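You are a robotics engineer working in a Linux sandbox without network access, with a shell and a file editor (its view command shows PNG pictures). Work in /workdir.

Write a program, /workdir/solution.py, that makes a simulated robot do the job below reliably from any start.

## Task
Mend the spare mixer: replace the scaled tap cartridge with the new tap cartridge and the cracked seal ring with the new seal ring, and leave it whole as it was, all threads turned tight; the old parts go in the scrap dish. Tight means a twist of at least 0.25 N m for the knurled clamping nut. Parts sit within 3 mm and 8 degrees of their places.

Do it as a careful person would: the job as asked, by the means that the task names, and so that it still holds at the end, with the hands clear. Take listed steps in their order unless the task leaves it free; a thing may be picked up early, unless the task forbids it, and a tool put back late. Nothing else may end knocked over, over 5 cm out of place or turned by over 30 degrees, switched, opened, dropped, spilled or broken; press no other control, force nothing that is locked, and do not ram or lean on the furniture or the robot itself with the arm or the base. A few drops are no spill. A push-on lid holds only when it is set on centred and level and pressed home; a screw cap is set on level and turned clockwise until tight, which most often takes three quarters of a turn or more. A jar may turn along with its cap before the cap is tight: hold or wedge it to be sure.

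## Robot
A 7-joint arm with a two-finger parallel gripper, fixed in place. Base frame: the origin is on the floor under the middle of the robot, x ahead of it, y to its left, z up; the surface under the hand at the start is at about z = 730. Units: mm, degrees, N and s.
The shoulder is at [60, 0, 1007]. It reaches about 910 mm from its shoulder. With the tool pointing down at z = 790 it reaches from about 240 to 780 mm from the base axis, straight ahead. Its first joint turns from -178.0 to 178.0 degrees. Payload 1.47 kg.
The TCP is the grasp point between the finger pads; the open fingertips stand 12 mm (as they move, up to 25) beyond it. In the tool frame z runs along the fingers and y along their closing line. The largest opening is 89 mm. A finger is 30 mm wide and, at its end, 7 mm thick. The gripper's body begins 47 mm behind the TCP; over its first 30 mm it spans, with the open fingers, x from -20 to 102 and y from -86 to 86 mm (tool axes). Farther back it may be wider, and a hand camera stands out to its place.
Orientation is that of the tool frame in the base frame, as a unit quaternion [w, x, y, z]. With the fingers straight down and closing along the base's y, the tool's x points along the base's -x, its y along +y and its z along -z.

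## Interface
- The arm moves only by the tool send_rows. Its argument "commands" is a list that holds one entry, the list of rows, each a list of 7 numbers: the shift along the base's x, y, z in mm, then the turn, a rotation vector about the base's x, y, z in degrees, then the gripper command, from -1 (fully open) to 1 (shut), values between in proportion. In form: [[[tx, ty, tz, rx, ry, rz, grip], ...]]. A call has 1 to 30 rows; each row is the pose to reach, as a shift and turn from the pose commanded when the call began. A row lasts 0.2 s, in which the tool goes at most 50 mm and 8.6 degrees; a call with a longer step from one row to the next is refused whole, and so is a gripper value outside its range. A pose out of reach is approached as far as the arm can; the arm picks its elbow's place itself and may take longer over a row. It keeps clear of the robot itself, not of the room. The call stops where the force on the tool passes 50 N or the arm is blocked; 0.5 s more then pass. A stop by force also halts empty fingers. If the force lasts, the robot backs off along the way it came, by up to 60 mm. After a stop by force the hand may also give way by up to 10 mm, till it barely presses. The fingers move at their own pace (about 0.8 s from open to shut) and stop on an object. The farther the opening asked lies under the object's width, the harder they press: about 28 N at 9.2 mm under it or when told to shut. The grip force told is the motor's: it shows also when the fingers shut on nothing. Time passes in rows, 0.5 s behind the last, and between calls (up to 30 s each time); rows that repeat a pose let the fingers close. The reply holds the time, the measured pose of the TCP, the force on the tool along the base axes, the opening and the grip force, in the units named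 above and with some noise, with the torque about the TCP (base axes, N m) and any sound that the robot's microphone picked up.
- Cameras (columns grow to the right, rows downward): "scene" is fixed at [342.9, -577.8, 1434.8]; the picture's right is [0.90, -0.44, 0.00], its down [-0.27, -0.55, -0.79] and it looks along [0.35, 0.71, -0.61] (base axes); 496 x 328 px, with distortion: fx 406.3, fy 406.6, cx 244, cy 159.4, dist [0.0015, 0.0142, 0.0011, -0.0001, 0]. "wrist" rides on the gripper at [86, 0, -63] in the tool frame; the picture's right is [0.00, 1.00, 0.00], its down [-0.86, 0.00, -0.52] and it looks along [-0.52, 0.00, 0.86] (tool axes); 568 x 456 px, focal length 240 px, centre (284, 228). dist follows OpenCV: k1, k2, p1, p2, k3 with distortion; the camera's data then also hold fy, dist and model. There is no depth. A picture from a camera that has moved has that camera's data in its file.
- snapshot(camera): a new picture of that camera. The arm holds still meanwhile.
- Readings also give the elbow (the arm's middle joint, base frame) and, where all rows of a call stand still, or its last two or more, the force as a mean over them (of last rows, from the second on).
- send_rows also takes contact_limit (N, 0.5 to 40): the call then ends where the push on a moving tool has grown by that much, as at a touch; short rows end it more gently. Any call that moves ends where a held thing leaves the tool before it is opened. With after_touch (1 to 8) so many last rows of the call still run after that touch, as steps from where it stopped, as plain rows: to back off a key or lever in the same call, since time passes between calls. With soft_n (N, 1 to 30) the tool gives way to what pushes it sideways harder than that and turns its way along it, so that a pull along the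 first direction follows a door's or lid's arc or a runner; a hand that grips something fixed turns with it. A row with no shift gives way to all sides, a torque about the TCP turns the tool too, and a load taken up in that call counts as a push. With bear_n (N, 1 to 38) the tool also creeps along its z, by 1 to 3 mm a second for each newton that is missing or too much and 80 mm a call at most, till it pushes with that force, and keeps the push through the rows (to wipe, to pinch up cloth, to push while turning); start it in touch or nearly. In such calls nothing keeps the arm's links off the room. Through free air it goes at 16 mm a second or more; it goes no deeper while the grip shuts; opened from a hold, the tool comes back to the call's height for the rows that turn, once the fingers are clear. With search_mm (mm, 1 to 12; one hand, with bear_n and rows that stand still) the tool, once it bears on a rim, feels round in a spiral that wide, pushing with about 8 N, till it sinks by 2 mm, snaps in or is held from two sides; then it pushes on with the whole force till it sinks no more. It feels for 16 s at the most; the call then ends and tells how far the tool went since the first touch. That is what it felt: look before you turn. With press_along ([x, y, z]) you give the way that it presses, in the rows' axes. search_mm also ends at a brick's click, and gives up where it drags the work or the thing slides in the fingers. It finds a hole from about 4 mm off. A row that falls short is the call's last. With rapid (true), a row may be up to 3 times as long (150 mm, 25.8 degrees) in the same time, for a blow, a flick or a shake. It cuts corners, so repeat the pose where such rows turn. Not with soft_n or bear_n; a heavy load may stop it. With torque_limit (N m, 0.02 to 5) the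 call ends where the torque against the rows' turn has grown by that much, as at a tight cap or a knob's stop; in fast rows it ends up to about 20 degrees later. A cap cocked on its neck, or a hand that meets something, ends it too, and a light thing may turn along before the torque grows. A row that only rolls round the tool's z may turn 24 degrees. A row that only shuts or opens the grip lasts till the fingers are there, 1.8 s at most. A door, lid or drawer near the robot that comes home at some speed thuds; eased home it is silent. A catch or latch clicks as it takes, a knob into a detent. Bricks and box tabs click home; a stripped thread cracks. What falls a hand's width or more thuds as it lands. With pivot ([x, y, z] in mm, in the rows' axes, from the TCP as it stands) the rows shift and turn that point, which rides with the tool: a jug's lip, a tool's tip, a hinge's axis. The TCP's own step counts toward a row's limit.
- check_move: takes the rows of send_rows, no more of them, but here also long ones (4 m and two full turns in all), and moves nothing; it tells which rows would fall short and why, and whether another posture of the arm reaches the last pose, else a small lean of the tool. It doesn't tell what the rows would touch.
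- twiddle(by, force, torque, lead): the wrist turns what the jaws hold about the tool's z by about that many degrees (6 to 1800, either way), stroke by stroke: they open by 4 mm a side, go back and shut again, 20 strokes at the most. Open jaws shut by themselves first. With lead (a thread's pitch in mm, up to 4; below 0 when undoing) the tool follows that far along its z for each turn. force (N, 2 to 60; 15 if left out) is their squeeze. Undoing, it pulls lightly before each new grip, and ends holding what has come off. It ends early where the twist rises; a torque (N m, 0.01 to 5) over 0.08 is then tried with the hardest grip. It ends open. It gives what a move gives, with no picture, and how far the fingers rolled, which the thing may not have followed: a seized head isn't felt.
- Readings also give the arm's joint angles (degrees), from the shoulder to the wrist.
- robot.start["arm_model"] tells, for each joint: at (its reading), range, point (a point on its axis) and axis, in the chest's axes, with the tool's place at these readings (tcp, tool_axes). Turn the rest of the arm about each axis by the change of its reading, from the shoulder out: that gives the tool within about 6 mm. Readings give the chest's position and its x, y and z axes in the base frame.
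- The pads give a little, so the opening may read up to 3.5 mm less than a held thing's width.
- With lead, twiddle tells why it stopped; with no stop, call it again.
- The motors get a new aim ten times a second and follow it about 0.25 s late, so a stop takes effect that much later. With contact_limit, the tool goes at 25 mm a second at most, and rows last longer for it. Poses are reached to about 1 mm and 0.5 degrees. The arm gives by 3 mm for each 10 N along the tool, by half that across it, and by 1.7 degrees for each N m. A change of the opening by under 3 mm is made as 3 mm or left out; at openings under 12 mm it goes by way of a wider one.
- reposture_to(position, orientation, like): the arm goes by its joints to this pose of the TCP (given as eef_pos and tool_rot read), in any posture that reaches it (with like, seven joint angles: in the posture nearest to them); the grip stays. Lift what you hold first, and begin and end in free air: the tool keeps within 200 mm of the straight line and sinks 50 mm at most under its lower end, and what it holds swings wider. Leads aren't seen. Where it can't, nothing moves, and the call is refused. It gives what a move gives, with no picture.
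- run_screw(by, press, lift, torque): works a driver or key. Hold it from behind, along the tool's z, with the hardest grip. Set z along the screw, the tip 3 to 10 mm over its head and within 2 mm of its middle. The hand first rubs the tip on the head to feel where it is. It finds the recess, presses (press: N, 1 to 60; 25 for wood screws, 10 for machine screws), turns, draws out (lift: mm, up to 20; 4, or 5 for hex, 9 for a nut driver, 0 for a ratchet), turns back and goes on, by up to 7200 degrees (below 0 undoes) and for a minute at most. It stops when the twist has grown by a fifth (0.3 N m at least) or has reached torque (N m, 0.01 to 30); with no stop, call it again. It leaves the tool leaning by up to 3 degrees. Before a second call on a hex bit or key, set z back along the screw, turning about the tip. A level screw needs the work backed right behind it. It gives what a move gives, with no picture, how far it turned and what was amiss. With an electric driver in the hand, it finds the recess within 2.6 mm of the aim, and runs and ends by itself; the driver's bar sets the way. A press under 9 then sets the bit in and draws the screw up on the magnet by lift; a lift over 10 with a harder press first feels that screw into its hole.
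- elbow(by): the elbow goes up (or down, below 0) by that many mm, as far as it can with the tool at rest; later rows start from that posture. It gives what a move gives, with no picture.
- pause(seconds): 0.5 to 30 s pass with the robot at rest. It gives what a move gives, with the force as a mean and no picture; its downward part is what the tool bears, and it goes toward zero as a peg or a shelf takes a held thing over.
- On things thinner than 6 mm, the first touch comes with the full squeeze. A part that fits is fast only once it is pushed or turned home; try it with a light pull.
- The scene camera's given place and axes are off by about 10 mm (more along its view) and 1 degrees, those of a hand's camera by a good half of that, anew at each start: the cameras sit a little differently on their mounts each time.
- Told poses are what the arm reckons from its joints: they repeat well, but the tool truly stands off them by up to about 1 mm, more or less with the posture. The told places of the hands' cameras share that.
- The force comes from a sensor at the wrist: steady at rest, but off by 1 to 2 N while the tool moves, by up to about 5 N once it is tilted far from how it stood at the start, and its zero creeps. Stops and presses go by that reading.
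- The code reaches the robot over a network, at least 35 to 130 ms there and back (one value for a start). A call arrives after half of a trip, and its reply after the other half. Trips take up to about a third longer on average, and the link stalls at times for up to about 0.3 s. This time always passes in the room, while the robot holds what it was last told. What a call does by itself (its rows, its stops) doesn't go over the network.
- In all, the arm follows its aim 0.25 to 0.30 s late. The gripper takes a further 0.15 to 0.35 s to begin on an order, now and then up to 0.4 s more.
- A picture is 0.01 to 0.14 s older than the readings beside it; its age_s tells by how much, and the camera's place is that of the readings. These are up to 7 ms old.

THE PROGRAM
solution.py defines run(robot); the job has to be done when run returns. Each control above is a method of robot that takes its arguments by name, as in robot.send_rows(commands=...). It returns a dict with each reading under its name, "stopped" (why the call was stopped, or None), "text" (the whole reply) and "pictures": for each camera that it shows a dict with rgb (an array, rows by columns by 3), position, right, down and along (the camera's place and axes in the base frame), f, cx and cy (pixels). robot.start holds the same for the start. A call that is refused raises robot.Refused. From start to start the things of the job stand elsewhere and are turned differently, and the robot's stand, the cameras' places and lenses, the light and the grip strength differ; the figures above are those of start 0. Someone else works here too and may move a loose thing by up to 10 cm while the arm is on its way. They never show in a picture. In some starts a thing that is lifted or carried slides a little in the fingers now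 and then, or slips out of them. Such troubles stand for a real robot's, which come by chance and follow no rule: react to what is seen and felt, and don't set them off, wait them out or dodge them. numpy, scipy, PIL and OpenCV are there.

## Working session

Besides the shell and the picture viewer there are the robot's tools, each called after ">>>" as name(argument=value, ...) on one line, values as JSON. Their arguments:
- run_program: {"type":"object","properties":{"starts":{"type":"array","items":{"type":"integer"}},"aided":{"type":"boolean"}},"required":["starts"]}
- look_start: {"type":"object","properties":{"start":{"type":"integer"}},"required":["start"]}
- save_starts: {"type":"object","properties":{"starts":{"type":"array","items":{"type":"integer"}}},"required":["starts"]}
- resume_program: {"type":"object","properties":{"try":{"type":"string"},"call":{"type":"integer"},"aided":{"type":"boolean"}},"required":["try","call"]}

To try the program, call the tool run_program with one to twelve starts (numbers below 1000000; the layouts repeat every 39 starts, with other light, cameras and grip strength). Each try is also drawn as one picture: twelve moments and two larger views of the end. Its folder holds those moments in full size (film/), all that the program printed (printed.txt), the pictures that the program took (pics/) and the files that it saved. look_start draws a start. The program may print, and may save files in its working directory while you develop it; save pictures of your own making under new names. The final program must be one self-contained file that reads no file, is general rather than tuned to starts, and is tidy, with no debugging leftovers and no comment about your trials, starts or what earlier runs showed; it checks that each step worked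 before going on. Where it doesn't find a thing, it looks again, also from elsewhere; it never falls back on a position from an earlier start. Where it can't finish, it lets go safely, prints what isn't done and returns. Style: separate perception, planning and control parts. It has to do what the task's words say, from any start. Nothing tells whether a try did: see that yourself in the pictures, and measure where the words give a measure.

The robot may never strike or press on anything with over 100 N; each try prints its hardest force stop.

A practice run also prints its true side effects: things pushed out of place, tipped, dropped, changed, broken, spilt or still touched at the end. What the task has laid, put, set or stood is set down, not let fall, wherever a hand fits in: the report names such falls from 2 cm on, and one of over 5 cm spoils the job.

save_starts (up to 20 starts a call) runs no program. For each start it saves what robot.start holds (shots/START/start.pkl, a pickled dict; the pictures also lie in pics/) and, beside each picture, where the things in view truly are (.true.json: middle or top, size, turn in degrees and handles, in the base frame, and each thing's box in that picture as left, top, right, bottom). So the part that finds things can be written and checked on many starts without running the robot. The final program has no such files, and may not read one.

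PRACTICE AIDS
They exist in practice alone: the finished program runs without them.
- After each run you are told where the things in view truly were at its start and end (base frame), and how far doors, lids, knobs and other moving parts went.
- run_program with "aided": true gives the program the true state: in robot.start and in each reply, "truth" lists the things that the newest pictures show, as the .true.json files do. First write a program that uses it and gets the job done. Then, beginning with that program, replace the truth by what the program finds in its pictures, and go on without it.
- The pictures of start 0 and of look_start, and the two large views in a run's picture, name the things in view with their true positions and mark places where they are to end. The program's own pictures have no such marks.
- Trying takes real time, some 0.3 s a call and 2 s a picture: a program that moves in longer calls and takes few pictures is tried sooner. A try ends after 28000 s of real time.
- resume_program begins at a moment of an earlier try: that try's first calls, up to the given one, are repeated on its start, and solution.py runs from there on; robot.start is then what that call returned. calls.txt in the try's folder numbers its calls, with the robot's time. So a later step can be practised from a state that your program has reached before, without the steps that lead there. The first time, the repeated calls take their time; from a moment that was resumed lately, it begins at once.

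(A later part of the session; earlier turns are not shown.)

```bash
cd /workdir && cat src/3_perception.py
```

```text
# =====================================================================================
# Perception
# =====================================================================================

ON_TABLE = (4, 4, 0, 0, 0, 5)
ON_AXIS = (0.7, 0.7, 3, 0.5, 0.5, 4)
ANYHOW = (2, 2, 2, 4, 4, 4)
IN_HAND = (1, 0.2, 1, 0.2, 3, 2)
HINT, LIKELY, SURE, CONVINCING, PLAIN = 0.14, 0.2, 0.25, 0.33, 0.4
FAINTNESS = {"chrome": 1.35, "mottled": 1.35}

Sighting = namedtuple("Sighting", "pose score")


def ramp(values, low, high):
    return ((values - low) / (high - low)).clip(0, 1)


def slopes_of(image):
    smooth = cv2.GaussianBlur(image, (0, 0), 0.8)
    return [np.atleast_3d(cv2.Sobel(smooth, cv2.CV_32F, *order, scale=0.125))
            for order in ((1, 0), (0, 1))]


def bearing_of(across, down, faint):
    """The edges' direction as a doubled angle, of length one where they are far from faint."""
    peak = cv2.dilate((across ** 2 + down ** 2).sum(axis=2), np.ones((3, 3), np.uint8))
    double = np.dstack([(across ** 2 - down ** 2).sum(axis=2), 2 * (across * down).sum(axis=2)])
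    return double / (peak + faint ** 2)[..., None]


def read_at(image, pixels):
    """The picture's values at an array of pixels, interpolated."""
    flat = pixels.reshape(-1, 2)
    padded = np.zeros(((len(flat) // 1024 + 1) * 1024, 2), np.float32)
    padded[:len(flat)] = flat
    values = cv2.remap(image, padded.reshape(-1, 1024, 2), None, cv2.INTER_LINEAR)
    return values.reshape(len(padded), -1)[:len(flat)].reshape(pixels.shape[:-1] + image.shape[2:])


class View:
    """A picture with its camera's pose, prepared for finding edges and colours."""

    def __init__(self, picture, camera, hand, table_colour):
        """The hand lists the shapes, with their poses, that come along with the camera."""
        self.camera, self.hand = camera, hand
        self.focal, self.centre = picture["f"], np.array([picture["cx"], picture["cy"]])
        rgb = np.asarray(picture["rgb"]).astype(np.float32)
        self.size = np.array(rgb.shape[1::-1])
        scaled = rgb / np.float32(table_colour * np.median(rgb.mean(axis=2)) / table_colour.mean())
        red, green, blue = cv2.split(scaled)
        self.slopes = slopes_of(cv2.merge([(red + green + blue) / 3, 0.9 * (blue - red),
                                           0.9 * (green - (red + blue) / 2)]))
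        energy = sum(slope ** 2 for slope in self.slopes).sum(axis=2)
        self.faint = 3.0 * float(np.sqrt(np.percentile(energy, 30)))
        red, green, blue = cv2.split(np.log(cv2.GaussianBlur(scaled, (0, 0), 0.7) + 0.07))
        self.light, self.blueness, self.redness = (red + green + blue) / 3, blue - red, red - green
        self.fields = {}

    @property
    def eye(self):
        return self.camera[:3, 3]

    def project(self, points):
        local = (points - self.eye) @ self.camera[:3, :3]
        return self.centre + self.focal * local[..., :2] / np.maximum(local[..., 2:], 1.0)

    def project_shifted(self, points, shifts):
        """The pixels of the points, once for each of the shifts."""
        local, moves = ((rows @ self.camera[:3, :3]).T.astype(np.float32) for rows in (points - self.eye, shifts))
        x, y, depth = local[:, None, :] + moves[:, :, None]
        scale = np.float32(self.focal) / np.maximum(depth, 1)
        return np.stack([x * scale + float(self.centre[0]), y * scale + float(self.centre[1])], axis=-1)

    def shows(self, points, margin=4):
        pixels = self.project(points)
        ahead = (points - self.eye) @ self.camera[:3, 2] > 20
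        return ahead & ((pixels > margin) & (pixels < self.size - 1 - margin)).all(axis=-1)

    def on_plane(self, pixels, z):
        """The points at this height that the pixels show."""
        rays = np.c_[(pixels - self.centre) / self.focal, np.ones(len(pixels))] @ self.camera[:3, :3].T
        return self.eye + rays * (z - self.eye[2]) / np.minimum(rays[:, 2:], -1e-3)

    def pixel_size(self, point):
        return np.linalg.norm(point - self.eye) / self.focal

    def paint(self, colour):
        """How much each pixel looks like this colour, from 0 to 1; shadows do not count.

        Chrome counts twice where it is grey, since half of it mirrors the table.
        """
        if colour not in self.fields:
            self.fields[colour] = self.measure(colour)
        return self.fields[colour]

    def measure(self, colour):
        if colour == "blue":
            return ramp(self.blueness, 0.3, 0.6)
        if colour == "red":
            return ramp(self.redness, 0.4, 0.75)
        if colour == "brass":
            return ramp(-self.blueness, 0.25, 0.55) * (1 - self.paint("red"))
        if colour == "grey":
            return ramp(cv2.GaussianBlur(self.blueness, (0, 0), 1.0), 0.05, 0.13)
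        if colour == "chrome":
            return 2 * self.paint("grey") ** 2
        if colour == "dark":
            surround = cv2.morphologyEx(self.light, cv2.MORPH_CLOSE, np.ones((25, 25), np.uint8))
            return ramp(surround - self.light, 0.2, 0.7) * (1 - self.paint("blue"))
        if colour == "plain":
            return np.maximum(self.paint("grey"), self.paint("dark")) * (1 - self.paint("blue"))
        return self.mottling()

    def mottling(self):
        """Limescale has about the table's colour, but it is blotchy."""
        blue, red = (cv2.GaussianBlur(part, (0, 0), 2.0) for part in (self.blueness, self.redness))
        grain = np.sqrt(cv2.cornerMinEigenVal(cv2.GaussianBlur(self.light, (0, 0), 1.2), 9).clip(0))
        beige = (1 - ramp(red, 0.2, 0.4)) * (1 - ramp(blue, 0.08, 0.18)) * ramp(self.light, -1.5, -1.2)
        return cv2.morphologyEx(beige * ramp(grain / np.percentile(grain, 30), 1.8, 3.2),
                                cv2.MORPH_OPEN, np.ones((7, 7), np.uint8))

    def spots(self, colour, z, others):
        """The points at this height that show the colour, but for those behind the others."""
        points = self.on_plane(2 * np.argwhere(self.paint(colour)[::2, ::2] > 0.5)[:, ::-1], z)
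        points = points[np.hypot(points[:, 0], points[:, 1]) < 1200]
        return points[~hidden_by([*self.hand, *others], points, self.eye)]

    def outline(self, shape, pose, others, spacing=3.0):
        """A shape's edge points in this picture (in the shape's frame) and their normals."""
        step = spacing * self.pixel_size(pose[:3, 3])
        nearby = [other for other in self.hand if other[0] is not shape]
        points, tangents = visible_edges(shape, pose, self.eye, step, [*nearby, *others])
        shown = self.shows(apply(pose, points))
        points, tangents = points[shown], tangents[shown]
        along = unit(self.project(apply(pose, points + 0.2 * tangents))
                     - self.project(apply(pose, points)))
        return points, along[:, ::-1] * (1, -1)

    def without(self, things):
        """This view without the edges of the hand and of the things, each a shape with its pose."""
        kept = np.ones(self.light.shape, np.uint8)
        for shape, pose in [*self.hand, *things]:
            points = apply(pose, self.outline(shape, pose, things)[0])
            for pixel in self.project(points).round().astype(int).tolist():
                cv2.circle(kept, pixel, int(2.5 + 1 / self.pixel_size(pose[:3, 3])), 0, -1)
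        view = copy.copy(self)
        view.slopes, view.fields = [slope * kept[..., None] for slope in self.slopes], {}
        return view

    def agreement(self, pixels, normals, blur):
        """How well the picture's edges run as the given ones do, from -1 to 1 for each pixel."""
        if blur not in self.fields:
            field = bearing_of(*self.slopes, self.faint)
            self.fields[blur] = cv2.GaussianBlur(field, (0, 0), blur).astype(np.float32)
        double = np.c_[normals[:, 0] ** 2 - normals[:, 1] ** 2, 2 * normals[:, 0] * normals[:, 1]]
        values = read_at(self.fields[blur], pixels)
        return values[..., 0] * double[:, 0] + values[..., 1] * double[:, 1]

    def nearest_edges(self, pixels, normals, reach):
        """How far along each normal the likeliest edge lies, and how sure that edge is."""
        offsets = np.arange(-reach - 0.5, reach + 0.51, 0.5)
        spots = pixels[:, None] + offsets[:, None] * normals[:, None]
        side = normals[:, None, ::-1] * (1, -1)
        slope = sum(read_at(part, spots + aside * side) * normals[:, None, axis, None]
                    for axis, part in enumerate(self.slopes) for aside in (-1.0, 0.0, 1.0))
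        strength = np.linalg.norm(slope, axis=2) / 3
        before, here, after = strength[:, :-2], strength[:, 1:-1], strength[:, 2:]
        merit = np.sqrt(here) * np.exp(-0.5 * (offsets[1:-1] / reach) ** 2)
        merit *= (here >= before) & (here > after)
        best = np.arange(len(pixels)), merit.argmax(axis=1)
        before, here, after = before[best], here[best], after[best]
        fine = 0.25 * (after - before) / np.maximum(2 * here - before - after, 1e-9)
        sure = here ** 2 / (here ** 2 + self.faint ** 2) * (merit[best] > 0)
        return offsets[1:-1][best[1]] + fine.clip(-0.5, 0.5), sure


class Camera:
    """The hand's camera: makes views of its pictures and learns how it sits on the hand."""

    def __init__(self, picture, tool):
        """It starts from a picture in which the table lies under the hand."""
        told = shift(np.asarray(picture["position"]))
        axes = np.column_stack([picture[axis] for axis in ("right", "down", "along")])
        told[:3, :3] = Rotation.from_matrix(axes).as_matrix()
        self.mount = self.told_mount = inverse(tool) @ told
        rgb = np.asarray(picture["rgb"])
        rows, columns = rgb.shape[:2]
        patch = rgb[rows // 4:rows // 2, columns // 3:2 * columns // 3]
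        self.table_colour = np.median(cv2.blur(patch.astype(np.float32), (5, 5)), axis=(0, 1))

    def view(self, picture, tool, opening, load=()):
        hand = [(blind_shape(opening), tool),
                *((thing.shape, tool @ hold) for thing, hold in load)]
        return View(picture, tool @ self.mount, hand, self.table_colour)

    def calibrate(self, shape, guess, views):
        """Fit a fixed shape and the camera's mount at once, and give the shape's pose."""
        pose, correction = fit(shape, guess, views, (8, 8, 0, 0, 0, 4), (), guess, (8, 8, 8, 1, 1, 1))
        self.mount = self.mount @ correction
        return pose


def grid(reach, step):
    """Level shifts that cover a square."""
    steps = spread_over(-reach, reach, step)
    return np.array([(x, y, 0.0) for x in steps for y in steps])


def best_slide(view, pixels, normals, reach):
    """The shift of an outline, within so many pixels, that lays it best on the picture's edges."""
    slides = grid(reach, 1.0)[:, :2]
    score = view.agreement(pixels + slides[:, None], normals, 1.2).mean(axis=1)
    return slides[(score * (1 - 0.15 * (slides ** 2).sum(axis=1) / reach ** 2)).argmax()]


def nudged(pose, change):
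    return pose @ shift(change[:3]) @ turn(change[3:])


def fit(shape, guess, views, spread, others, frame, mount=None):
    """Lay a shape's edges on the pictures, and give its pose and a correction of the cameras.

    Spread is how far the guess may be off along and about the axes of the frame.  With such a
    spread for the mount, the views' cameras are corrected as well.
    """
    prior = 1.0 / np.maximum(np.r_[spread, np.zeros(6) if mount is None else mount], 1e-5) ** 2
    cameras = [view.camera for view in views]
    state, pose = np.zeros(12), guess
    for stage, reach in enumerate((4.0, 3.0, 2.5, 2.0, 1.5)):
        sliding = mount is not None and stage == 0
        matches = []
        for view in views:
            points, normals = view.outline(shape, pose, others)
            if len(points) >= 6:
                pixels = view.project(apply(pose, points))
                pixels += best_slide(view, pixels, normals, 16) if sliding else 0
                offsets, sure = view.nearest_edges(pixels, normals, reach)
                matches.append((view, points, normals, (pixels * normals).sum(axis=1) + offsets, sure))
        if not matches:
            break
        for width in (30.0, 4.0, 2.0) if sliding else (0.6 * reach,) * 3:
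            rows, misses, weights = (np.concatenate(part) for part in zip(
                *(linearise(nudged(frame, state[:6]), pose, *match) for match in matches)))
            weights = weights / (1 + (misses / width) ** 2) ** 2
            normal = rows.T @ (rows * weights[:, None])
            state -= np.linalg.solve(normal + np.diag(prior), rows.T @ (weights * misses) + prior * state)
            pose = nudged(frame, state[:6]) @ inverse(frame) @ guess
            if mount is not None:
                for view, camera in zip(views, cameras):
                    view.camera = nudged(camera, state[6:])
    return pose, nudged(np.eye(4), state[6:])


def linearise(frame, pose, view, points, normals, targets, sure):
    """How far the edge points miss their edges, and how that changes with shape and camera."""
    world = apply(pose, points)
    local = apply(inverse(view.camera), world)
    pull = np.c_[normals, -(normals * local[:, :2]).sum(axis=1) / local[:, 2]] * view.focal / local[:, 2:]
    framed = pull @ view.camera[:3, :3].T @ frame[:3, :3]
    rows = np.c_[framed, np.radians(np.cross(apply(inverse(frame), world), framed)),
                 -pull, -np.radians(np.cross(local, pull))]
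    return rows, (view.project(world) * normals).sum(axis=1) - targets, sure


def filling(thing, pose, views, others, shifts=np.zeros((1, 3))):
    """How much of the thing's face shows its colour, for each of the shifts."""
    total, count = np.full(len(shifts), 0.5), 1
    for view in views if len(thing.face) else ():
        points = apply(pose, thing.face)
        points = points[view.shows(points) & ~hidden_by([(thing.shape, pose), *view.hand, *others], points, view.eye)]
        total += read_at(view.paint(thing.colour), view.project_shifted(points, shifts)).sum(axis=1)
        count += len(points)
    return total / count


def likeness(thing, pose, views, others, shifts=np.zeros((1, 3)), blur=0.5, spacing=3.0):
    """How well the pictures show the thing at this pose, for each of the shifts: 1 at best."""
    total, count = np.zeros(len(shifts)), 0
    for view in views:
        points, normals = view.outline(thing.shape, pose, others, spacing)
        pixels = view.project_shifted(apply(pose, points), shifts)
        total += view.agreement(pixels, normals, blur).sum(axis=1)
        count += len(points)
    return total / (count + 50 / spacing) * ramp(filling(thing, pose, views, others, shifts), 0.1, 0.5)


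def likeliest(thing, guesses, shifts, views, others, blur=1.2, odds=lambda pose: 1.0):
    """The best few of the guesses, each slid to where it is likeliest."""
    slid = []
    for guess in guesses:
        scores = likeness(thing, guess, views, others, shifts, blur, max(4.0, thing.radius / 20))
        pose = shift(shifts[scores.argmax()]) @ guess
        slid.append(Sighting(pose, scores.max() * odds(pose)))
    return [seen.pose for seen in sorted(slid, key=lambda seen: -seen.score)[:5]]


def fitted(thing, guesses, spread, views, others, axes=np.eye(4)):
    """The sightings that come of fitting each guess; the spread counts along the given axes."""
    poses = [fit(thing.shape, guess, views, spread, others, shift(apply(guess, thing.centre) - axes[:3, 3]) @ axes)[0]
             for guess in guesses]
    return [Sighting(pose, likeness(thing, pose, views, others)[0]) for pose in poses]


def best_of(sightings):
    return max(sightings, key=lambda seen: seen.score, default=Sighting(None, -1.0))


def wholeness(thing, pose, views, others):
    """How well both of a thing's main solids show: some straight edge may pass for one of them."""
    product = 1.0
    for index in (0, 1):
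        rest, scores = thing.shape[:index] + thing.shape[index + 1:], [np.full(10, 0.15)]
        for view in views:
            points, normals = view.outline([thing.shape[index]], pose, [(rest, pose), *others])
            scores.append(view.agreement(view.project(apply(pose, points)), normals, 0.5))
        product *= max(0.0, np.concatenate(scores).mean())
    return np.sqrt(product)


def poses_on_table(thing, guesses, reach, views, world):
    """Sightings of a thing that lies within this reach of one of the guesses."""
    size = min((view.pixel_size(guess[:3, 3]) for view in views for guess in guesses), default=1.0)
    others = world.around(thing)
    guesses = likeliest(thing, guesses, grid(reach, max(1.5 * size, reach / 20)), views, others,
                        odds=lambda pose: np.sqrt(in_sight(thing, pose, views, others)) if thing.grips else 1.0)
    if thing.round:
        guesses += likeliest(thing, guesses, grid(14 * size, 0.7 * size), views, others, 0.5)
    elif thing.grips:
        guesses = [likeliest(thing, [turned_about(guess, guess[:3, 3], (0, 0, yaw)) for yaw in range(-9, 10, 3)],
                             grid(6 * size, size), views, others)[0] for guess in guesses]
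    sightings = fitted(thing, guesses, ON_TABLE, views, others)
    if thing is world.handle:
        sightings = [Sighting(pose, min(score, wholeness(thing, pose, views, others))) for pose, score in sightings]
    return [Sighting(pose, score * FAINTNESS.get(thing.colour, 1.0)) for pose, score in sightings
            if thing is world.card or world.has_room(thing, pose)]


def patches(points, weights, size):
    """The middles of the heaviest clusters among points on the table."""
    cell = 5.0
    edges = np.arange(-1200, 1201, cell)
    counts = np.histogram2d(points[:, 0], points[:, 1], (edges, edges), weights=weights)[0]
    density = cv2.GaussianBlur(counts, (0, 0), 0.6 * size / cell)
    peaks = np.argwhere((density == cv2.dilate(density, np.ones((5, 5), np.uint8))) & (density > 0.001))
    peaks = peaks[np.argsort(-density[tuple(peaks.T)])][:8]
    return [np.r_[edges[peak] + cell / 2, TABLE] for peak in peaks]


def in_sight(thing, pose, views, others):
    """The largest share of a thing at this pose that a picture has in full sight."""
    points = apply(pose, thing.skin[::3])
    return max(np.mean(view.shows(points) & ~hidden_by([*view.hand, *others], points, view.eye)) for view in views)


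def search_table(thing, views, world, near=None, anyhow=True):
    """The best sighting of a thing wherever the pictures show its colour.

    It most likely stands upright, and is near the given point.
    """
    others, size = world.around(thing), min(thing.radius, 55)
    views = [view.without(others) for view in views]
    spots = np.vstack([view.spots(thing.colour, TABLE + min(thing.centre[2], 25), others) for view in views])
    spots = spots[world.within_area(spots) > 10]

    def is_off(points):
        return 0 * points[..., 0] if near is None else ramp(np.linalg.norm((points - near)[..., :2], axis=-1), 130, 300)
    places = [(*place[:2], TABLE if thing is world.dish else world.floor_at(place))
              for place in patches(spots, 1 - 0.9 * is_off(spots), size)]
    sightings = []
    for rest in (thing.standing, *(thing.tumbled if anyhow else ())):
        poses = [upright(*place, yaw) @ rest for place in places for yaw in thing.yaws(rest)]
        for pose, score in poses_on_table(thing, poses, size, views, world):
            odds = ramp(in_sight(thing, pose, views, others), 0.2, 0.6) * (1 - 0.35 * is_off(pose[:3, 3]))
            sightings.append(Sighting(pose, score * odds * (1.0 if rest is thing.standing else 0.9)))
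    return best_of(sightings)


def sighting_near(thing, pose, views, world):
    """The best sighting of a thing that lies about like this."""
    guesses = [turned_about(pose, apply(pose, thing.centre), (0, 0, yaw)) for yaw in thing.yaws(pose) if abs(yaw) <= 40]
    return best_of(poses_on_table(thing, guesses, 8, views, world))


def locate(thing, views, world, least=SURE):
    """Sightings of a loose thing, best first: where it is thought to be, and elsewhere with at least this score."""
    near = far = best_of([])
    if thing.pose is not None and not world.on_mixer(thing):
        near = sighting_near(thing, thing.pose, views, world)
    if near.score < PLAIN:
        far = search_table(thing, views, world, thing.last_place, near.score < 0.3 or tilt_of(near.pose) > 30)
    return [far] * int(far.score >= max(least, near.score + 0.08)) + [near] * int(near.score >= min(least, LIKELY))


def showing_through(part, pose, views, things):
    """How well the pictures show those edges of the things that the part would hide at this pose."""
    scores = [np.zeros(20)]
    for view, thing in itertools.product(views, things):
        others = [(other.shape, other.pose) for other in things if other is not thing]
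        points, normals = view.outline(thing.shape, thing.pose, others)
        points = apply(thing.pose, points)
        behind = hidden_by([(part.shape, pose)], points, view.eye)
        scores.append(view.agreement(view.project(points[behind]), normals[behind], 0.5))
    return max(0.0, float(np.concatenate(scores).mean()))


def pose_on_mixer(part, yaw, views, world):
    """The best sighting of a part that rests somehow on top of the mixer, turned by about this yaw."""
    middle = world.seat(part)[:3, 3] + part.centre[2] * UP
    leans = [0 * UP] + [tilt * level(way) for tilt in (12, 24, 36, 48) for way in range(0, 360, 30)]
    guesses = [shift(middle) @ turn(lean) @ upright(0, 0, -part.centre[2], yaw + more)
               for lean in leans for more in ((0,) if part.round else (-20, 0, 20))]
    aside = np.arange(-9, 9.1, 1.5)
    shifts = lattice(aside, aside, np.arange(0, max(168 - part.seat, 25), 1.5))
    stack = [thing for thing in world.stack() if thing is not part]
    others = world.around(part)
    sightings = fitted(part, likeliest(part, guesses, shifts, views, others), ANYHOW, views, others)
    return best_of(Sighting(pose, score - 0.5 * showing_through(part, pose, views, stack)) for pose, score in sightings)


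def held_pose(part, tool, hold, view, others):
    """A sighting of a held part: as it was taken, unless it has plainly slid in the fingers."""
    guesses = [tool @ turned_about(hold, (0, 0, 15), (0, tilt, 0)) for tilt in range(-30, 31, 5)]
    shifts = lattice(spread_over(-5, 5, 0.8), (0,), spread_over(-8, 13, 0.8)) @ tool[:3, :3].T
    slid = best_of(fitted(part, likeliest(part, guesses, shifts, [view], others), IN_HAND, [view], others, tool))
    kept = likeness(part, tool @ hold, [view], others, grid(0.7, 0.7) @ view.camera[:3, :3].T).max()
    return slid if slid.score > max(SURE, kept + 0.12) else Sighting(tool @ hold, kept)


def search_card(views, world):
    """Look for the card, which faces the robot from somewhere behind the mixer."""
    mixer = world.mixer.pose[:3, 3]
    ahead = upright(*mixer, heading(mixer))
    poses = [ahead @ upright(130, aside, 0, yaw) for aside in (-200, 0, 200) for yaw in range(-45, 46, 4)]
    return best_of(poses_on_table(world.card, poses, 110, views, world))


def rib_contrast(pose, views, others):
    """How plainly a blue cartridge's pale rib shows where this pose has it; None if that side is not seen."""
    rib, contrasts = heading(-pose[:3, 1]), []
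    points = np.array([pose[:3, 3] + radius * level(rib + aside) + UP * z
                       for aside, radius in ((-20, 17.3), (0, 19.0), (20, 17.3)) for z in (29, 32, 35, 37)])
    for view in views:
        if (abs(wrap(rib - heading(view.eye - pose[:3, 3]))) < 55 and view.shows(points).all()
                and not hidden_by([*view.hand, *others], points, view.eye).any()):
            one, middle, other = read_at(view.blueness, view.project(points)).reshape(3, -1).mean(axis=1)
            contrasts.append(min(one, other) - middle)
    return max(contrasts, default=None)


def keyed_pose(cartridge, views, others):
    """A standing cartridge's pose with its rib where it shows, or else out of sight; and how plainly it shows."""
    def merit(pose):
        contrast = rib_contrast(pose, views, others)
        return (0.25 if contrast is None else contrast) + 2 * likeness(cartridge, pose, views, others)[0]
    guess = max((cartridge.pose @ turn(0, 0, side + more) for side in SIDES for more in range(-16, 17, 4)), key=merit)
    return Sighting(fit(cartridge.shape, guess, views, ON_TABLE, others, guess)[0],
                    rib_contrast(guess, views, others) or 0.0)


def ring_is_seated(mixer, views):
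    """Whether the top of the mixer's brass neck shows all round, and something else right under it."""
    bare, covered = [], []
    for view in views:
        towards = heading(view.eye - mixer.pose[:3, 3])
        upper, lower = (view.project(np.array([[mixer.pose[:3, 3] + 20 * level(towards + aside) + UP * z
                                                for z in heights] for aside in range(-45, 46, 15)]))
                        for heights in ((113.5, 115, 116.5), (104, 105.5, 107)))
        darker = ramp(read_at(view.light, upper).mean(axis=1) - read_at(view.light, lower).mean(axis=1), 0.25, 0.6)
        bare.append(read_at(view.paint("brass"), upper).mean())
        covered.append(np.maximum(darker, 1 - read_at(view.paint("brass"), lower).mean(axis=1)).mean())
    return min(bare) > 0.8 and min(covered) > 0.6


def evenness(ring, pose, views, others, shifts):
    """How nearly a ring would be of one colour at this pose, for each of the shifts: 1 at best."""
    skin = apply(pose, circles((22, 0), (23.6, 2), (23.6, 6), (22, 8), (20.4, 2), (20.4, 6)))
    spreads = []
    for view in views:
        points = skin[view.shows(skin) & ~hidden_by([(ring.shape, pose), *view.hand, *others], skin, view.eye)]
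        if len(points):
            pixels = view.project_shifted(points, shifts)
            colours = np.stack([read_at(part, pixels) for part in (view.light, view.blueness, view.redness)], -1)
            offsets = (colours - np.median(colours, axis=1, keepdims=True)) * (1, 2, 2)
            spreads.append(np.linalg.norm(offsets, axis=2).clip(0, 0.7).mean(axis=1))
    return np.exp(-2 * np.mean(spreads, axis=0)) if spreads else 0.0


def ring_on(cartridge, ring, perches, expected, views, others):
    """The best sighting of a ring on one of its perches; it may be expected to hang in some direction."""
    aside = (-1.5, -0.5, 0.5, 1.5)
    shifts, best = lattice(aside, aside, (-2, -1, 0, 1, 2)), (-np.inf, None)
    for perch in perches:
        for direction in range(0, 360, 10) if perch.aside else (0,):
            pose = perched(cartridge, direction, perch)
            scores = likeness(ring, pose, views, others, shifts)
            merits = scores * evenness(ring, pose, views, others, shifts) * perch.odds
            if expected is not None and perch.tilt:
                merits *= 0.9 + 0.1 * np.cos(np.radians(direction - expected))
            if merits.max() > best[0]:
                best = merits.max(), Sighting(shift(shifts[merits.argmax()]) @ pose, scores[merits.argmax()])
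    return best[1]
```

```bash
cd /workdir && cat src/4_planning.py
```

```text
# =====================================================================================
# Planning
# =====================================================================================

DOWN = np.diag([-1.0, 1.0, -1.0, 1.0])
UPPER_ARM, FOREARM, FOREARM_CRANK, WRIST_OFFSET, TOOL_LENGTH = 297.7, 351.2, 12.7, 76.0, 247.0
ROOMY = 15.0
CRUISE_HEIGHT = 80.0
RING_DEPTH, RING_DROP = 8.0, 6.0

Posture = namedtuple("Posture", "wrist stretch bend roll")


class NoWay(Trouble):
    """No move was found that does what is wanted."""


def posture(tool):
    """How the arm stands at a tool pose with its elbow up: the wrist's place, bend and roll."""
    along = tool[:3, 2]
    flange = tool[:3, 3] - TOOL_LENGTH * along - SHOULDER_AT
    outward = forearm = level(heading(flange))
    for _ in range(6):
        aside = unit(forearm - along * (forearm @ along))
        wrist = flange - WRIST_OFFSET * aside
        stretch = float(np.linalg.norm(wrist))
        cosine = (FOREARM ** 2 + stretch ** 2 - UPPER_ARM ** 2) / (2 * FOREARM * stretch)
        slope = np.arcsin(wrist[2] / stretch) - np.arccos(min(cosine, 1.0)) - np.radians(FOREARM_CRANK)
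        forearm = level(heading(wrist)) * np.cos(slope) + UP * np.sin(slope)
    bend = np.degrees(np.arccos(np.clip(forearm @ along, -1, 1))) if aside @ outward > 0 else 0.0
    return Posture(wrist + SHOULDER_AT, stretch, bend, heading((aside @ tool[:3, 0], -aside @ tool[:3, 1])))


def reachable(tool, slack=0.0):
    """Whether the arm takes this pose well inside its limits; slack 1 uses up the margins."""
    arm = posture(tool)
    return (200 < arm.stretch < 638 + 7 * slack and arm.bend > 22 - 10 * slack
            and abs(arm.roll) < 150 + 30 * slack)


def pulled_in(tool):
    """The pose moved towards the robot as far as its reach needs."""
    for _ in range(60):
        if posture(tool).stretch < 637:
            break
        tool = shift(-5 * level(heading(tool[:3, 3] - SHOULDER_AT))) @ tool
    return tool


def lean_and_yaw(tool):
    """A tool's turn as a lean (a level rotation vector) after a yaw from pointing straight down."""
    along = tool[:3, 2]
    lean = unit(np.cross(along, UP)) * np.degrees(np.arccos(np.clip(-along[2], -1, 1)))
    return lean, heading(-(turn(-lean) @ tool)[:3, 0])


def lean_of(tool):
    return 180 - tilt_of(tool)


def line(start, end, roll=None, step=25.0, turning=8.0):
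    """The poses of a straight move; given the wrist's roll, it turns the way that the wrist can."""
    (lean, yaw), (last_lean, last_yaw) = lean_and_yaw(start), lean_and_yaw(end)
    swing = wrap(heading(end[:3, 3] - SHOULDER_AT) - heading(start[:3, 3] - SHOULDER_AT))
    natural = 0.0 if roll is None else roll - posture(end).roll + swing
    twist = natural + wrap(last_yaw - yaw - natural)
    count = max(apart(start, end) / step, (abs(twist) + np.linalg.norm(last_lean - lean)) / turning, 1)
    return [shift(start[:3, 3] + share * (end - start)[:3, 3]) @ turn(lean + share * (last_lean - lean))
            @ turn(0, 0, yaw + share * twist) @ DOWN
            for share in np.linspace(0, 1, int(np.ceil(count)) + 1)[1:]]


def hand_points(opening, load=()):
    """Points all over the hand and its load, each a thing with its pose in the hand."""
    return np.vstack([skin_of(finger_shape(opening), 8), skin_of(palm_shape(opening) + camera_shape(), 15),
                      *(apply(hold, thing.skin) for thing, hold in load)])


def clearance(tools, hand, things):
    """For each tool pose, the room between the things and the hand or the wrist."""
    points = np.vstack([apply(tool, hand) for tool in tools])
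    wrists = np.array([posture(tool).wrist for tool in tools])
    return np.minimum(gaps(points, things, 25).reshape(len(tools), -1).min(axis=1),
                      gaps(wrists, things, 90) - 65)


def lowest(tool, hand):
    return float(apply(tool, hand)[:, 2].min())


def raised(tool, z):
    return pulled_in(shift(0, 0, max(z - tool[2, 3], 0)) @ tool)


def way_out(tool, hand, things):
    """The pose, near this one, from which the hand can go straight up; None if it is shut in."""
    need = min(ROOMY, clearance([tool], hand, things)[0]) - 2
    shifts = [0 * UP, -50 * tool[:3, 2], -100 * tool[:3, 2] if lean_of(tool) > 5 else 0 * UP,
              *(3 * UP + reach * level(angle) for reach in (20, 50, 100) for angle in range(0, 360, 30))]
    best = None, min(need, 2.0)
    for vector in shifts:
        free = shift(vector) @ tool
        path = line(tool, free, step=10) + line(free, raised(free, TABLE + 260), step=15)
        room = clearance(path, hand, things).min()
        if room > best[1] and reachable(free, 1.0):
            if room >= need:
                return free
            best = free, room
    return best[0]


def route(start, roll, goal, hand, things):
    """The legs of a move that keeps clear of the things: straight if short, else up and over."""
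    ends = clearance([start, goal], hand, things)
    if ends[1] < -3:
        raise NoWay("there is no room for the hand")
    direct = line(start, goal, roll, 10)
    if (np.linalg.norm((goal - start)[:2, 3]) < 30 and all(reachable(tool, 1.0) for tool in direct)
            and clearance(direct, hand, things).min() >= min(ROOMY, *ends) - 2
            and min(lowest(tool, hand) for tool in direct) > min(lowest(start, hand), lowest(goal, hand)) - 1):
        return [line(start, goal, roll)]
    out, back = way_out(start, hand, things), way_out(goal, hand, things)
    if out is not None and back is not None:
        for z in np.arange(min(out[2, 3], back[2, 3]), TABLE + 450, 20):
            high, far = raised(out, z), raised(back, z)
            cruise = [high] + line(high, far, roll, 15)
            if (min(lowest(tool, hand) for tool in cruise) >= TABLE + CRUISE_HEIGHT
                    and all(reachable(tool, 1.0) for tool in cruise[1:])
                    and clearance(cruise, hand, things).min() >= ROOMY - 2):
                legs = [(start, out), (out, high), (high, far, roll), (far, back, None, 14), (back, goal, None, 14)]
                return [line(*leg) for leg in legs if not np.allclose(leg[0], leg[1], atol=1e-3)]
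    raise NoWay("there is no free way for the hand")


def high_lookout(bearing, roll):
    """A pose close to the robot and high over the table, with the wrist at this roll."""
    return shift(380 * level(bearing) + UP * (TABLE + 370)) @ turn(0, 0, bearing - roll - 180) @ DOWN


def low_lookout(tool, hand, things):
    """The pose on the way out from this one where the hand is just above all loose things."""
    out = way_out(tool, hand, things)
    if out is None:
        raise NoWay("there is no free way for the hand")
    return raised(out, out[2, 3] + TABLE + CRUISE_HEIGHT - lowest(out, hand))


def over_stack(tool, load, world):
    """The pose straight over this one at which the load is clear of the mixer."""
    top = max(thing.points[:, 2].max() for thing in world.stack())
    return shift(0, 0, max(0.0, top + 16 - min(lowest(tool @ hold, thing.skin) for thing, hold in load))) @ tool


def hunting_grounds(thing, world):
    """Where to look for a missing thing: places, each with a distance and bearings to look from."""
    mixer = world.mixer.pose[:3, 3]
    if thing.last_place is not None:
        for bearing in (-70, 70):
            yield np.r_[thing.last_place[:2], TABLE + 20], 250, (bearing,)
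    places = mixer + grid(400, 200)
    reach = np.linalg.norm((places - SHOULDER_AT)[:, :2], axis=1)
    places = places[(reach > 300) & (reach < 760) & (world.within_area(places) > 90)]
    for place in sorted(places, key=lambda place: np.linalg.norm(place - mixer)):
        yield place, 280, (-80, 80)


def viewpoint(points, distance, mount, hand, things, cost):
    """The tool pose with the least cost from which the camera sees the points, about so far off."""
    target, options = points.mean(axis=0), []
    others = [(thing.shape, thing.pose) for thing in things]
    for yaw in range(0, 360, 15):
        tool = turn(0, 0, yaw) @ DOWN
        tool = pulled_in(shift(target - apply(tool @ mount, (0, 0, distance))) @ tool)
        for _ in range(12):
            if clearance([tool], hand, things)[0] >= ROOMY:
                break
            tool = raised(tool, tool[2, 3] + 20)
        camera = tool @ mount
        local = apply(inverse(camera), points)
        seen = (np.abs(local[:, :2]) < local[:, 2:] * (1.05, 0.85)).all(axis=1)
        seen &= ~hidden_by([(blind_shape(89), tool), *others], points, camera[:3, 3])
        if reachable(tool):
            options.append((cost(tool, camera[:3, 3] - target) + 300 * (1 - seen.mean()), yaw, tool))
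    if not options:
        raise NoWay("there is no place to look from")
    return min(options)[2]


def hand_on(grip, spin, pitch=0.0):
    """The tool's pose in the frame of a part that it holds."""
    pinch, inset = (grip.tips, 0.0) if pitch == 0 else (grip.pinch, min(grip.pinch - 2.5, 9.0))
    return (grip.frame @ turn(0, 0, spin) @ shift(0, grip.aside, pinch) @ turn(0, pitch, 0) @ DOWN
            @ shift(0, 0, inset - fingertip(grip.width)))


def holding_of(part, grip, tool):
    """The tool's pose in the frame of a part.

    The frame of a round part that is tumbled or taken by its wall is first turned to the hand.
    """
    holding = inverse(part.pose) @ tool
    if grip.aside or part.round and tilt_of(part.pose) > 30:
        return turn(0, 0, 90 - heading(holding[:3, 1])) @ holding
    return holding


def hold_of(part, grip, tool):
    """The part's pose in the hand once the fingers have drawn it to their middle."""
    hold = inverse(holding_of(part, grip, tool))
    return shift(0, -grip.aside - apply(hold @ grip.frame, (0, 0, grip.pinch))[1], 0) @ hold


def kept_off_floor(tool, grip, floor):
    """The pose moved so that a leaning finger's lower corner stays off the floor: aside first, and then up."""
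    fingers = lattice((-15, 15), (-grip.width / 2 - 7, grip.width / 2 + 7), (fingertip(grip.width),))
    lacking = max(0.0, floor + grip.floor - lowest(tool, fingers))
    aside = min(lacking / max(abs(tool[2, 0]), 0.1), lean_of(tool) / 3, 13.0)
    tool = tool @ shift(np.sign(tool[2, 0]) * aside, 0, 0)
    return shift(0, 0, max(0.0, floor + grip.floor - lowest(tool, fingers))) @ tool


def clears_floor(tool, hand, floor):
    """Whether the hand stays off the floor, with room to spare behind the fingers."""
    return (apply(tool, hand)[:, 2] - 8 * (hand[:, 2] < -30)).min() > floor - 1


def backed_off(tool, part, opening):
    """The pose along the tool's axis at which the fingertips are clear of the part."""
    nearest = apply(inverse(tool), part.points)[:, 2].min()
    return tool @ shift(0, 0, min(0.0, nearest - fingertip(opening) - 14))


def is_handy(tool, grip):
    """Whether the hand can work like this on the table: not too flat, and with its fingers side by side."""
    return lean_of(tool) < 66 and abs(tool[2, 1]) < grip.askew


def strain(tool, room):
    """A cost for a tool pose: little room, lean, a wrist rolled far, and an arm near its limits."""
    return (2 * max(0.0, 14 - room) + 10 * max(0.0, 4 - room) + 0.4 * lean_of(tool)
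            + (posture(tool).roll / 60) ** 2 + 25 * (not reachable(tool)))


def grasps(part, grip, pitches, world):
    """The tool poses that can take the part as it lies, each with its cost, best first."""
    fixed = world.on_mixer(part)
    floor = world.floor_at(part.middle)
    things = world.known(*world.stack()) if fixed else world.known(part)
    hand, closing, options = hand_points(grip.opening), hand_points(grip.width + 3), []
    for spin, pitch in itertools.product(grip.spins, pitches):
        holding = hand_on(grip, spin, pitch)
        ideal = part.pose @ (kept_off_floor(holding, grip, 0) if is_handy(holding, grip) else holding)
        if not is_handy(ideal, grip):
            continue
        tool = kept_off_floor(ideal, grip, floor)
        entry = backed_off(tool, part, grip.opening)
        if (tool[2, 3] - ideal[2, 3] < 16 and clears_floor(tool, hand, floor)
                and reachable(tool, 0.6) and reachable(entry, 0.8)
                and (grip.aside or gaps(apply(tool, closing), [part], 1).min() > 0)):
            room = room_for(line(entry, tool, step=20) + [entry], hand, things, world)
            if room > 1.5:
                options.append((strain(tool, room) + 200 * abs(tool[2, 1]), tool))
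    return sorted(options, key=lambda option: option[0])


def room_for(tools, hand, things, world):
    """The least clearance at these poses, where the dish's floor counts as a floor."""
    lift = shift(0, 0, 0 if world.within_dish(tools[0][:3, 3]) < -20 else 6)
    return clearance([lift @ tool for tool in tools], hand, things).min()


def transfer(part, goals, world):
    """The best way to take the part and bring it to one of the goals, which come with their costs.

    Gives the grip and the tool pose that takes it, or None.
    """
    best, fitting = (np.inf, None), any(pose[2, 3] > TABLE + 80 for _, pose in goals)
    for rank, grip in enumerate(part.grips):
        options = [(cost + 15 * rank, tool, holding_of(part, grip, tool))
                   for cost, tool in grasps(part, grip, grip.fitting if fitting else grip.moving, world)]
        options = [option for option in options if goals and is_handy(goals[0][1] @ option[2], grip)]
        for cost, tool, holding in options[:60]:
            if cost < best[0]:
                extra, goal = best_goal(part, grip, holding, goals, world, best[0] - cost)
                if goal is not None:
                    best = cost + extra - 1, (grip, tool)
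    return best[1]


def best_goal(part, grip, holding, goals, world, limit=np.inf):
    """Of the goals, the one that is best reached with the tool so posed in the part's frame."""
    hand, best, tried = hand_points(grip.opening), (limit, None), 0
    for cost, goal in goals:
        tool = goal @ holding
        if cost >= best[0] or tried > 40:
            break
        if (is_handy(tool, grip) and cost + strain(tool, ROOMY) < best[0] and reachable(tool, 0.3)
                and reachable(shift(0, 0, 45) @ tool, 0.6)
                and clears_floor(tool, hand, world.floor_at(goal[:3, 3]))):
            tried += 1
            things = world.known(part, *(world.stack() if goal[2, 3] > TABLE + 80 else ()))
            room = room_for([tool, tool @ shift(0, 0, -30), shift(0, 0, 30) @ tool], hand, things, world)
            if room > 4 and cost + strain(tool, room) < best[0]:
                best = cost + strain(tool, room), goal
    return best


def free_spots(part, world, rest):
    """Poses for the part on the open table, each with its cost, best first.

    On its side, it lies so that the hand can lean over its top to stand it up.
    """
    mixer = world.mixer.pose[:3, 3]
    places = mixer + grid(400, 25)
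    reach = np.linalg.norm((places - SHOULDER_AT)[:, :2], axis=1)
    things = world.known(part)
    room = np.minimum(gaps(places + 20 * UP, things, 120), gaps(places + 100 * UP, things, 120))
    costs = 0.1 * np.linalg.norm(places - mixer, axis=1) + 0.4 * (100 - room).clip(0)
    costs += 0.5 * (reach - 520).clip(0) * (tilt_of(rest) > 30)
    usable = np.flatnonzero((reach > 330) & (reach < 660) & (room > 65) & (world.within_area(places) > 180))
    options = []
    for index in usable[np.argsort(costs[usable])][:25]:
        for yaw in range(0, 360, 30):
            pose = upright(*places[index], yaw) @ rest
            top = pose[:3, 2] * (1, 1, 0)
            if abs(top @ (places[index] - SHOULDER_AT)) < 0.4 * reach[index]:
                needed = np.vstack([apply(pose, part.skin[::5]), places[index] + 30 * UP + np.outer((80, 140), top)])
                options.append((costs[index] + 0.5 * (70 - gaps(needed, things, 70).min()), pose))
    return sorted(options, key=lambda option: option[0])


def dish_spots(part, world, rest):
    """Poses for the part in the dish, each with its cost, best first."""
    options, things = [], world.known(part, world.dish)
    for x, y, yaw in itertools.product(range(-45, 46, 15), range(-24, 25, 12), range(0, 360, 30)):
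        pose = world.dish.pose @ upright(x, y, DISH_FLOOR, yaw) @ rest
        points = apply(pose, part.skin[::3])
        inside, room = world.within_dish(points).min(), gaps(points, things, 60).min()
        if inside > 6 and room > 5:
            options.append((0.4 * (40 - min(inside, 40)) + 0.3 * (60 - room), pose))
    return sorted(options, key=lambda option: option[0])


def stroke(part, direction, length, world):
    """How shut fingers best push a part so far in a direction.

    Gives the tool's poses: to come in, behind the part, and at the end; or None.
    """
    hand, tips = hand_points(0), lattice((-15, 0, 15), (-7, 7), (fingertip(0),))
    point, ahead, things = apply(part.pose, (0, 0, part.grips[0].pinch)), level(direction), world.known(part)
    leans = [0 * UP, *(angle * level(direction + side) for angle in (25, 50) for side in range(0, 360, 45))]
    floor, options = world.floor_at(point), []
    for yaw, lean in itertools.product(SIDES, leans):
        tool = turn(lean) @ turn(0, 0, direction + yaw) @ DOWN
        tool = shift(point - apply(tool, (0, 0, fingertip(0)))) @ tool
        tool = shift(0, 0, floor + max(3.0, 0.4 * (point[2] - floor)) - lowest(tool, tips)) @ tool
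        if not (reachable(tool, 1.0) and clears_floor(tool, hand, floor)):
            continue
        end = shift(length * ahead) @ tool
        while (gap := gaps(apply(tool, hand), [part], 9).min()) < 6:
            end = shift(length * ahead) @ tool if gap < 0 else end
            tool = shift(-2 * ahead) @ tool
        entry = backed_off(tool, part, 0)
        tools = [tool, *line(tool, entry, step=15), *line(tool, end, step=15)]
        if room_for([tool], hand, things, world) > 1.5 and all(reachable(pose, 0.7) for pose in tools):
            room = room_for(tools, hand, things, world)
            cost = strain(tool, room) + 10 * (yaw % 180 == 0) + 2 * gaps(apply(tool, tips), [part], 50).min()
            options += [(cost, len(options), (entry, tool, end))] * int(room > 1.5)
    return min(options)[2] if options else None


def shoving(part, world):
    """The stroke that best brings a part out into the open; None if there is none."""
    things, points, moves = world.known(part), part.points[::2] + 6 * UP * world.in_dish(part), []
    for direction, length in itertools.product(range(0, 360, 15), (30, 60, 100, 150)):
        rooms = [gaps(points + way * level(direction), things, 50).min() for way in spread_over(0, length, 8)]
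        end = part.middle + length * level(direction)
        if min(rooms) > min(rooms[0], 2) - 2:
            awkward = max(0.0, abs(np.linalg.norm((end - SHOULDER_AT)[:2]) - 460) - 120)
            cost = 0.1 * length + 0.3 * awkward - rooms[-1] - 0.3 * gaps(end[None] + 90 * UP, things, 100)[0]
            moves.append((cost, direction, length))
    moves = [move[1:] for move in sorted(moves)]

    def frees(move):
        moved, then = world.supposing(part, shift(move[1] * level(move[0])) @ part.pose)
        return any(grasps(moved, grip, grip.moving, then) for grip in part.grips)
    strokes = (stroke(part, *move, world) for move in itertools.chain(filter(frees, moves), moves))
    return next(filter(None, strokes), None)


def turned_round(pose):
    """A round part's goal in all its turns."""
    return [(0.0, pose @ turn(0, 0, yaw)) for yaw in range(0, 360, 15)]


def levelling(ring, cartridge, bottom, things, margin):
    """How to take a hanging ring from outside, level it and lower it round its cartridge.

    Gives the cost and the tool's poses: to come in, to take it, and on the way down to the height
    of its underside at the bottom; or None if that leaves less room than the margin.
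    """
    ring = ring @ turn(180, 0, 0) @ shift(0, 0, -8) if ring[2, 2] < 0 else ring
    middle, tilt, axis = apply(ring, (0, 0, 4)), tilt_of(ring), apply(cartridge, (0, -0.7, 0))
    direction = heading(ring[:3, 2]) if tilt > 10 else heading(middle - axis)
    squared = turn(unit(np.cross(UP, ring[:3, 2])) * tilt) @ turn(0, 0, direction)
    clear = max(middle[2] + 2.5, axis[2] + SHOULDER + 6) if tilt > 10 or middle[2] > axis[2] + SHOULDER else middle[2] + 3
    flat = turn(0, 0, direction)
    stations = [shift(middle) @ squared, shift(middle + 2.5 * UP) @ squared, shift(*middle[:2], clear) @ flat,
                shift(*axis[:2], clear) @ flat, shift(*axis[:2], bottom + 4) @ flat]
    hand, options = hand_points(ROUND_GRIP.opening), []
    ways = [(spin, 1) for spin in (within(15) if tilt > 10 else ALL_ROUND)]
    for spin, pitch in ways + list(itertools.product((0, 180), (0, 0.5))):
        holding = (turn(0, -pitch * tilt, 0) @ turn(0, 0, spin) @ DOWN
                   @ shift(0, 0, RING_DEPTH - fingertip(ROUND_GRIP.width)))
        tools = [station @ holding for station in stations]
        tools.insert(0, tools[0] @ shift(0, 0, -45))
        if all(reachable(tool, 1 - margin / 6) for tool in tools):
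            room = clearance(tools[:-1] + [shift(0, 0, 10) @ tools[-1]], hand, things).min()
            if room > margin:
                options.append((strain(tools[1], room) + strain(tools[-1], room) + 3 * pitch
                                + 6 * (tilt > 10 and spin % 180 > 0), len(options), tools))
    return (min(options)[0], min(options)[2]) if options else None


def unhooking_spots(cartridge, rider, world):
    """Where to stand a cartridge so that the ring that rides on it can be led down; best first."""
    options, things = [], world.known()
    for extra, spots in ((0, dish_spots(cartridge, world, cartridge.standing)[:120]),
                         (80, free_spots(cartridge, world, cartridge.standing)[:48])):
        for cost, pose in spots:
            plans = list(itertools.takewhile(bool, (
                levelling(pose @ turn(0, 0, swing) @ rider, pose, pose[2, 3] + RING_DROP, things, 6)
                for swing in (-12, 12))))
            if len(plans) == 2:
                options.append((extra + cost + max(plan[0] for plan in plans), pose))
    return sorted(options, key=lambda option: option[0])


def hooking_spots(cartridge, world):
    """Where on a fitted cartridge's shoulder a ring can be laid by its wall; best first.

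    The ring lies to one side, which leaves room for the finger that is inside it.
    """
    options, things = [], world.known(cartridge, world.new_ring)
    for side in (0, 90, 180):
        pose = cartridge.pose @ turn(0, 0, side - 90) @ shift(0, 7.3, SHOULDER)
        plan = levelling(perched(cartridge.pose, heading(pose[:3, 1])), cartridge.pose,
                         world.seat(world.new_ring)[2, 3], things, 6)
        if plan:
            options.append((plan[0], pose))
    return sorted(options, key=lambda option: option[0])
```

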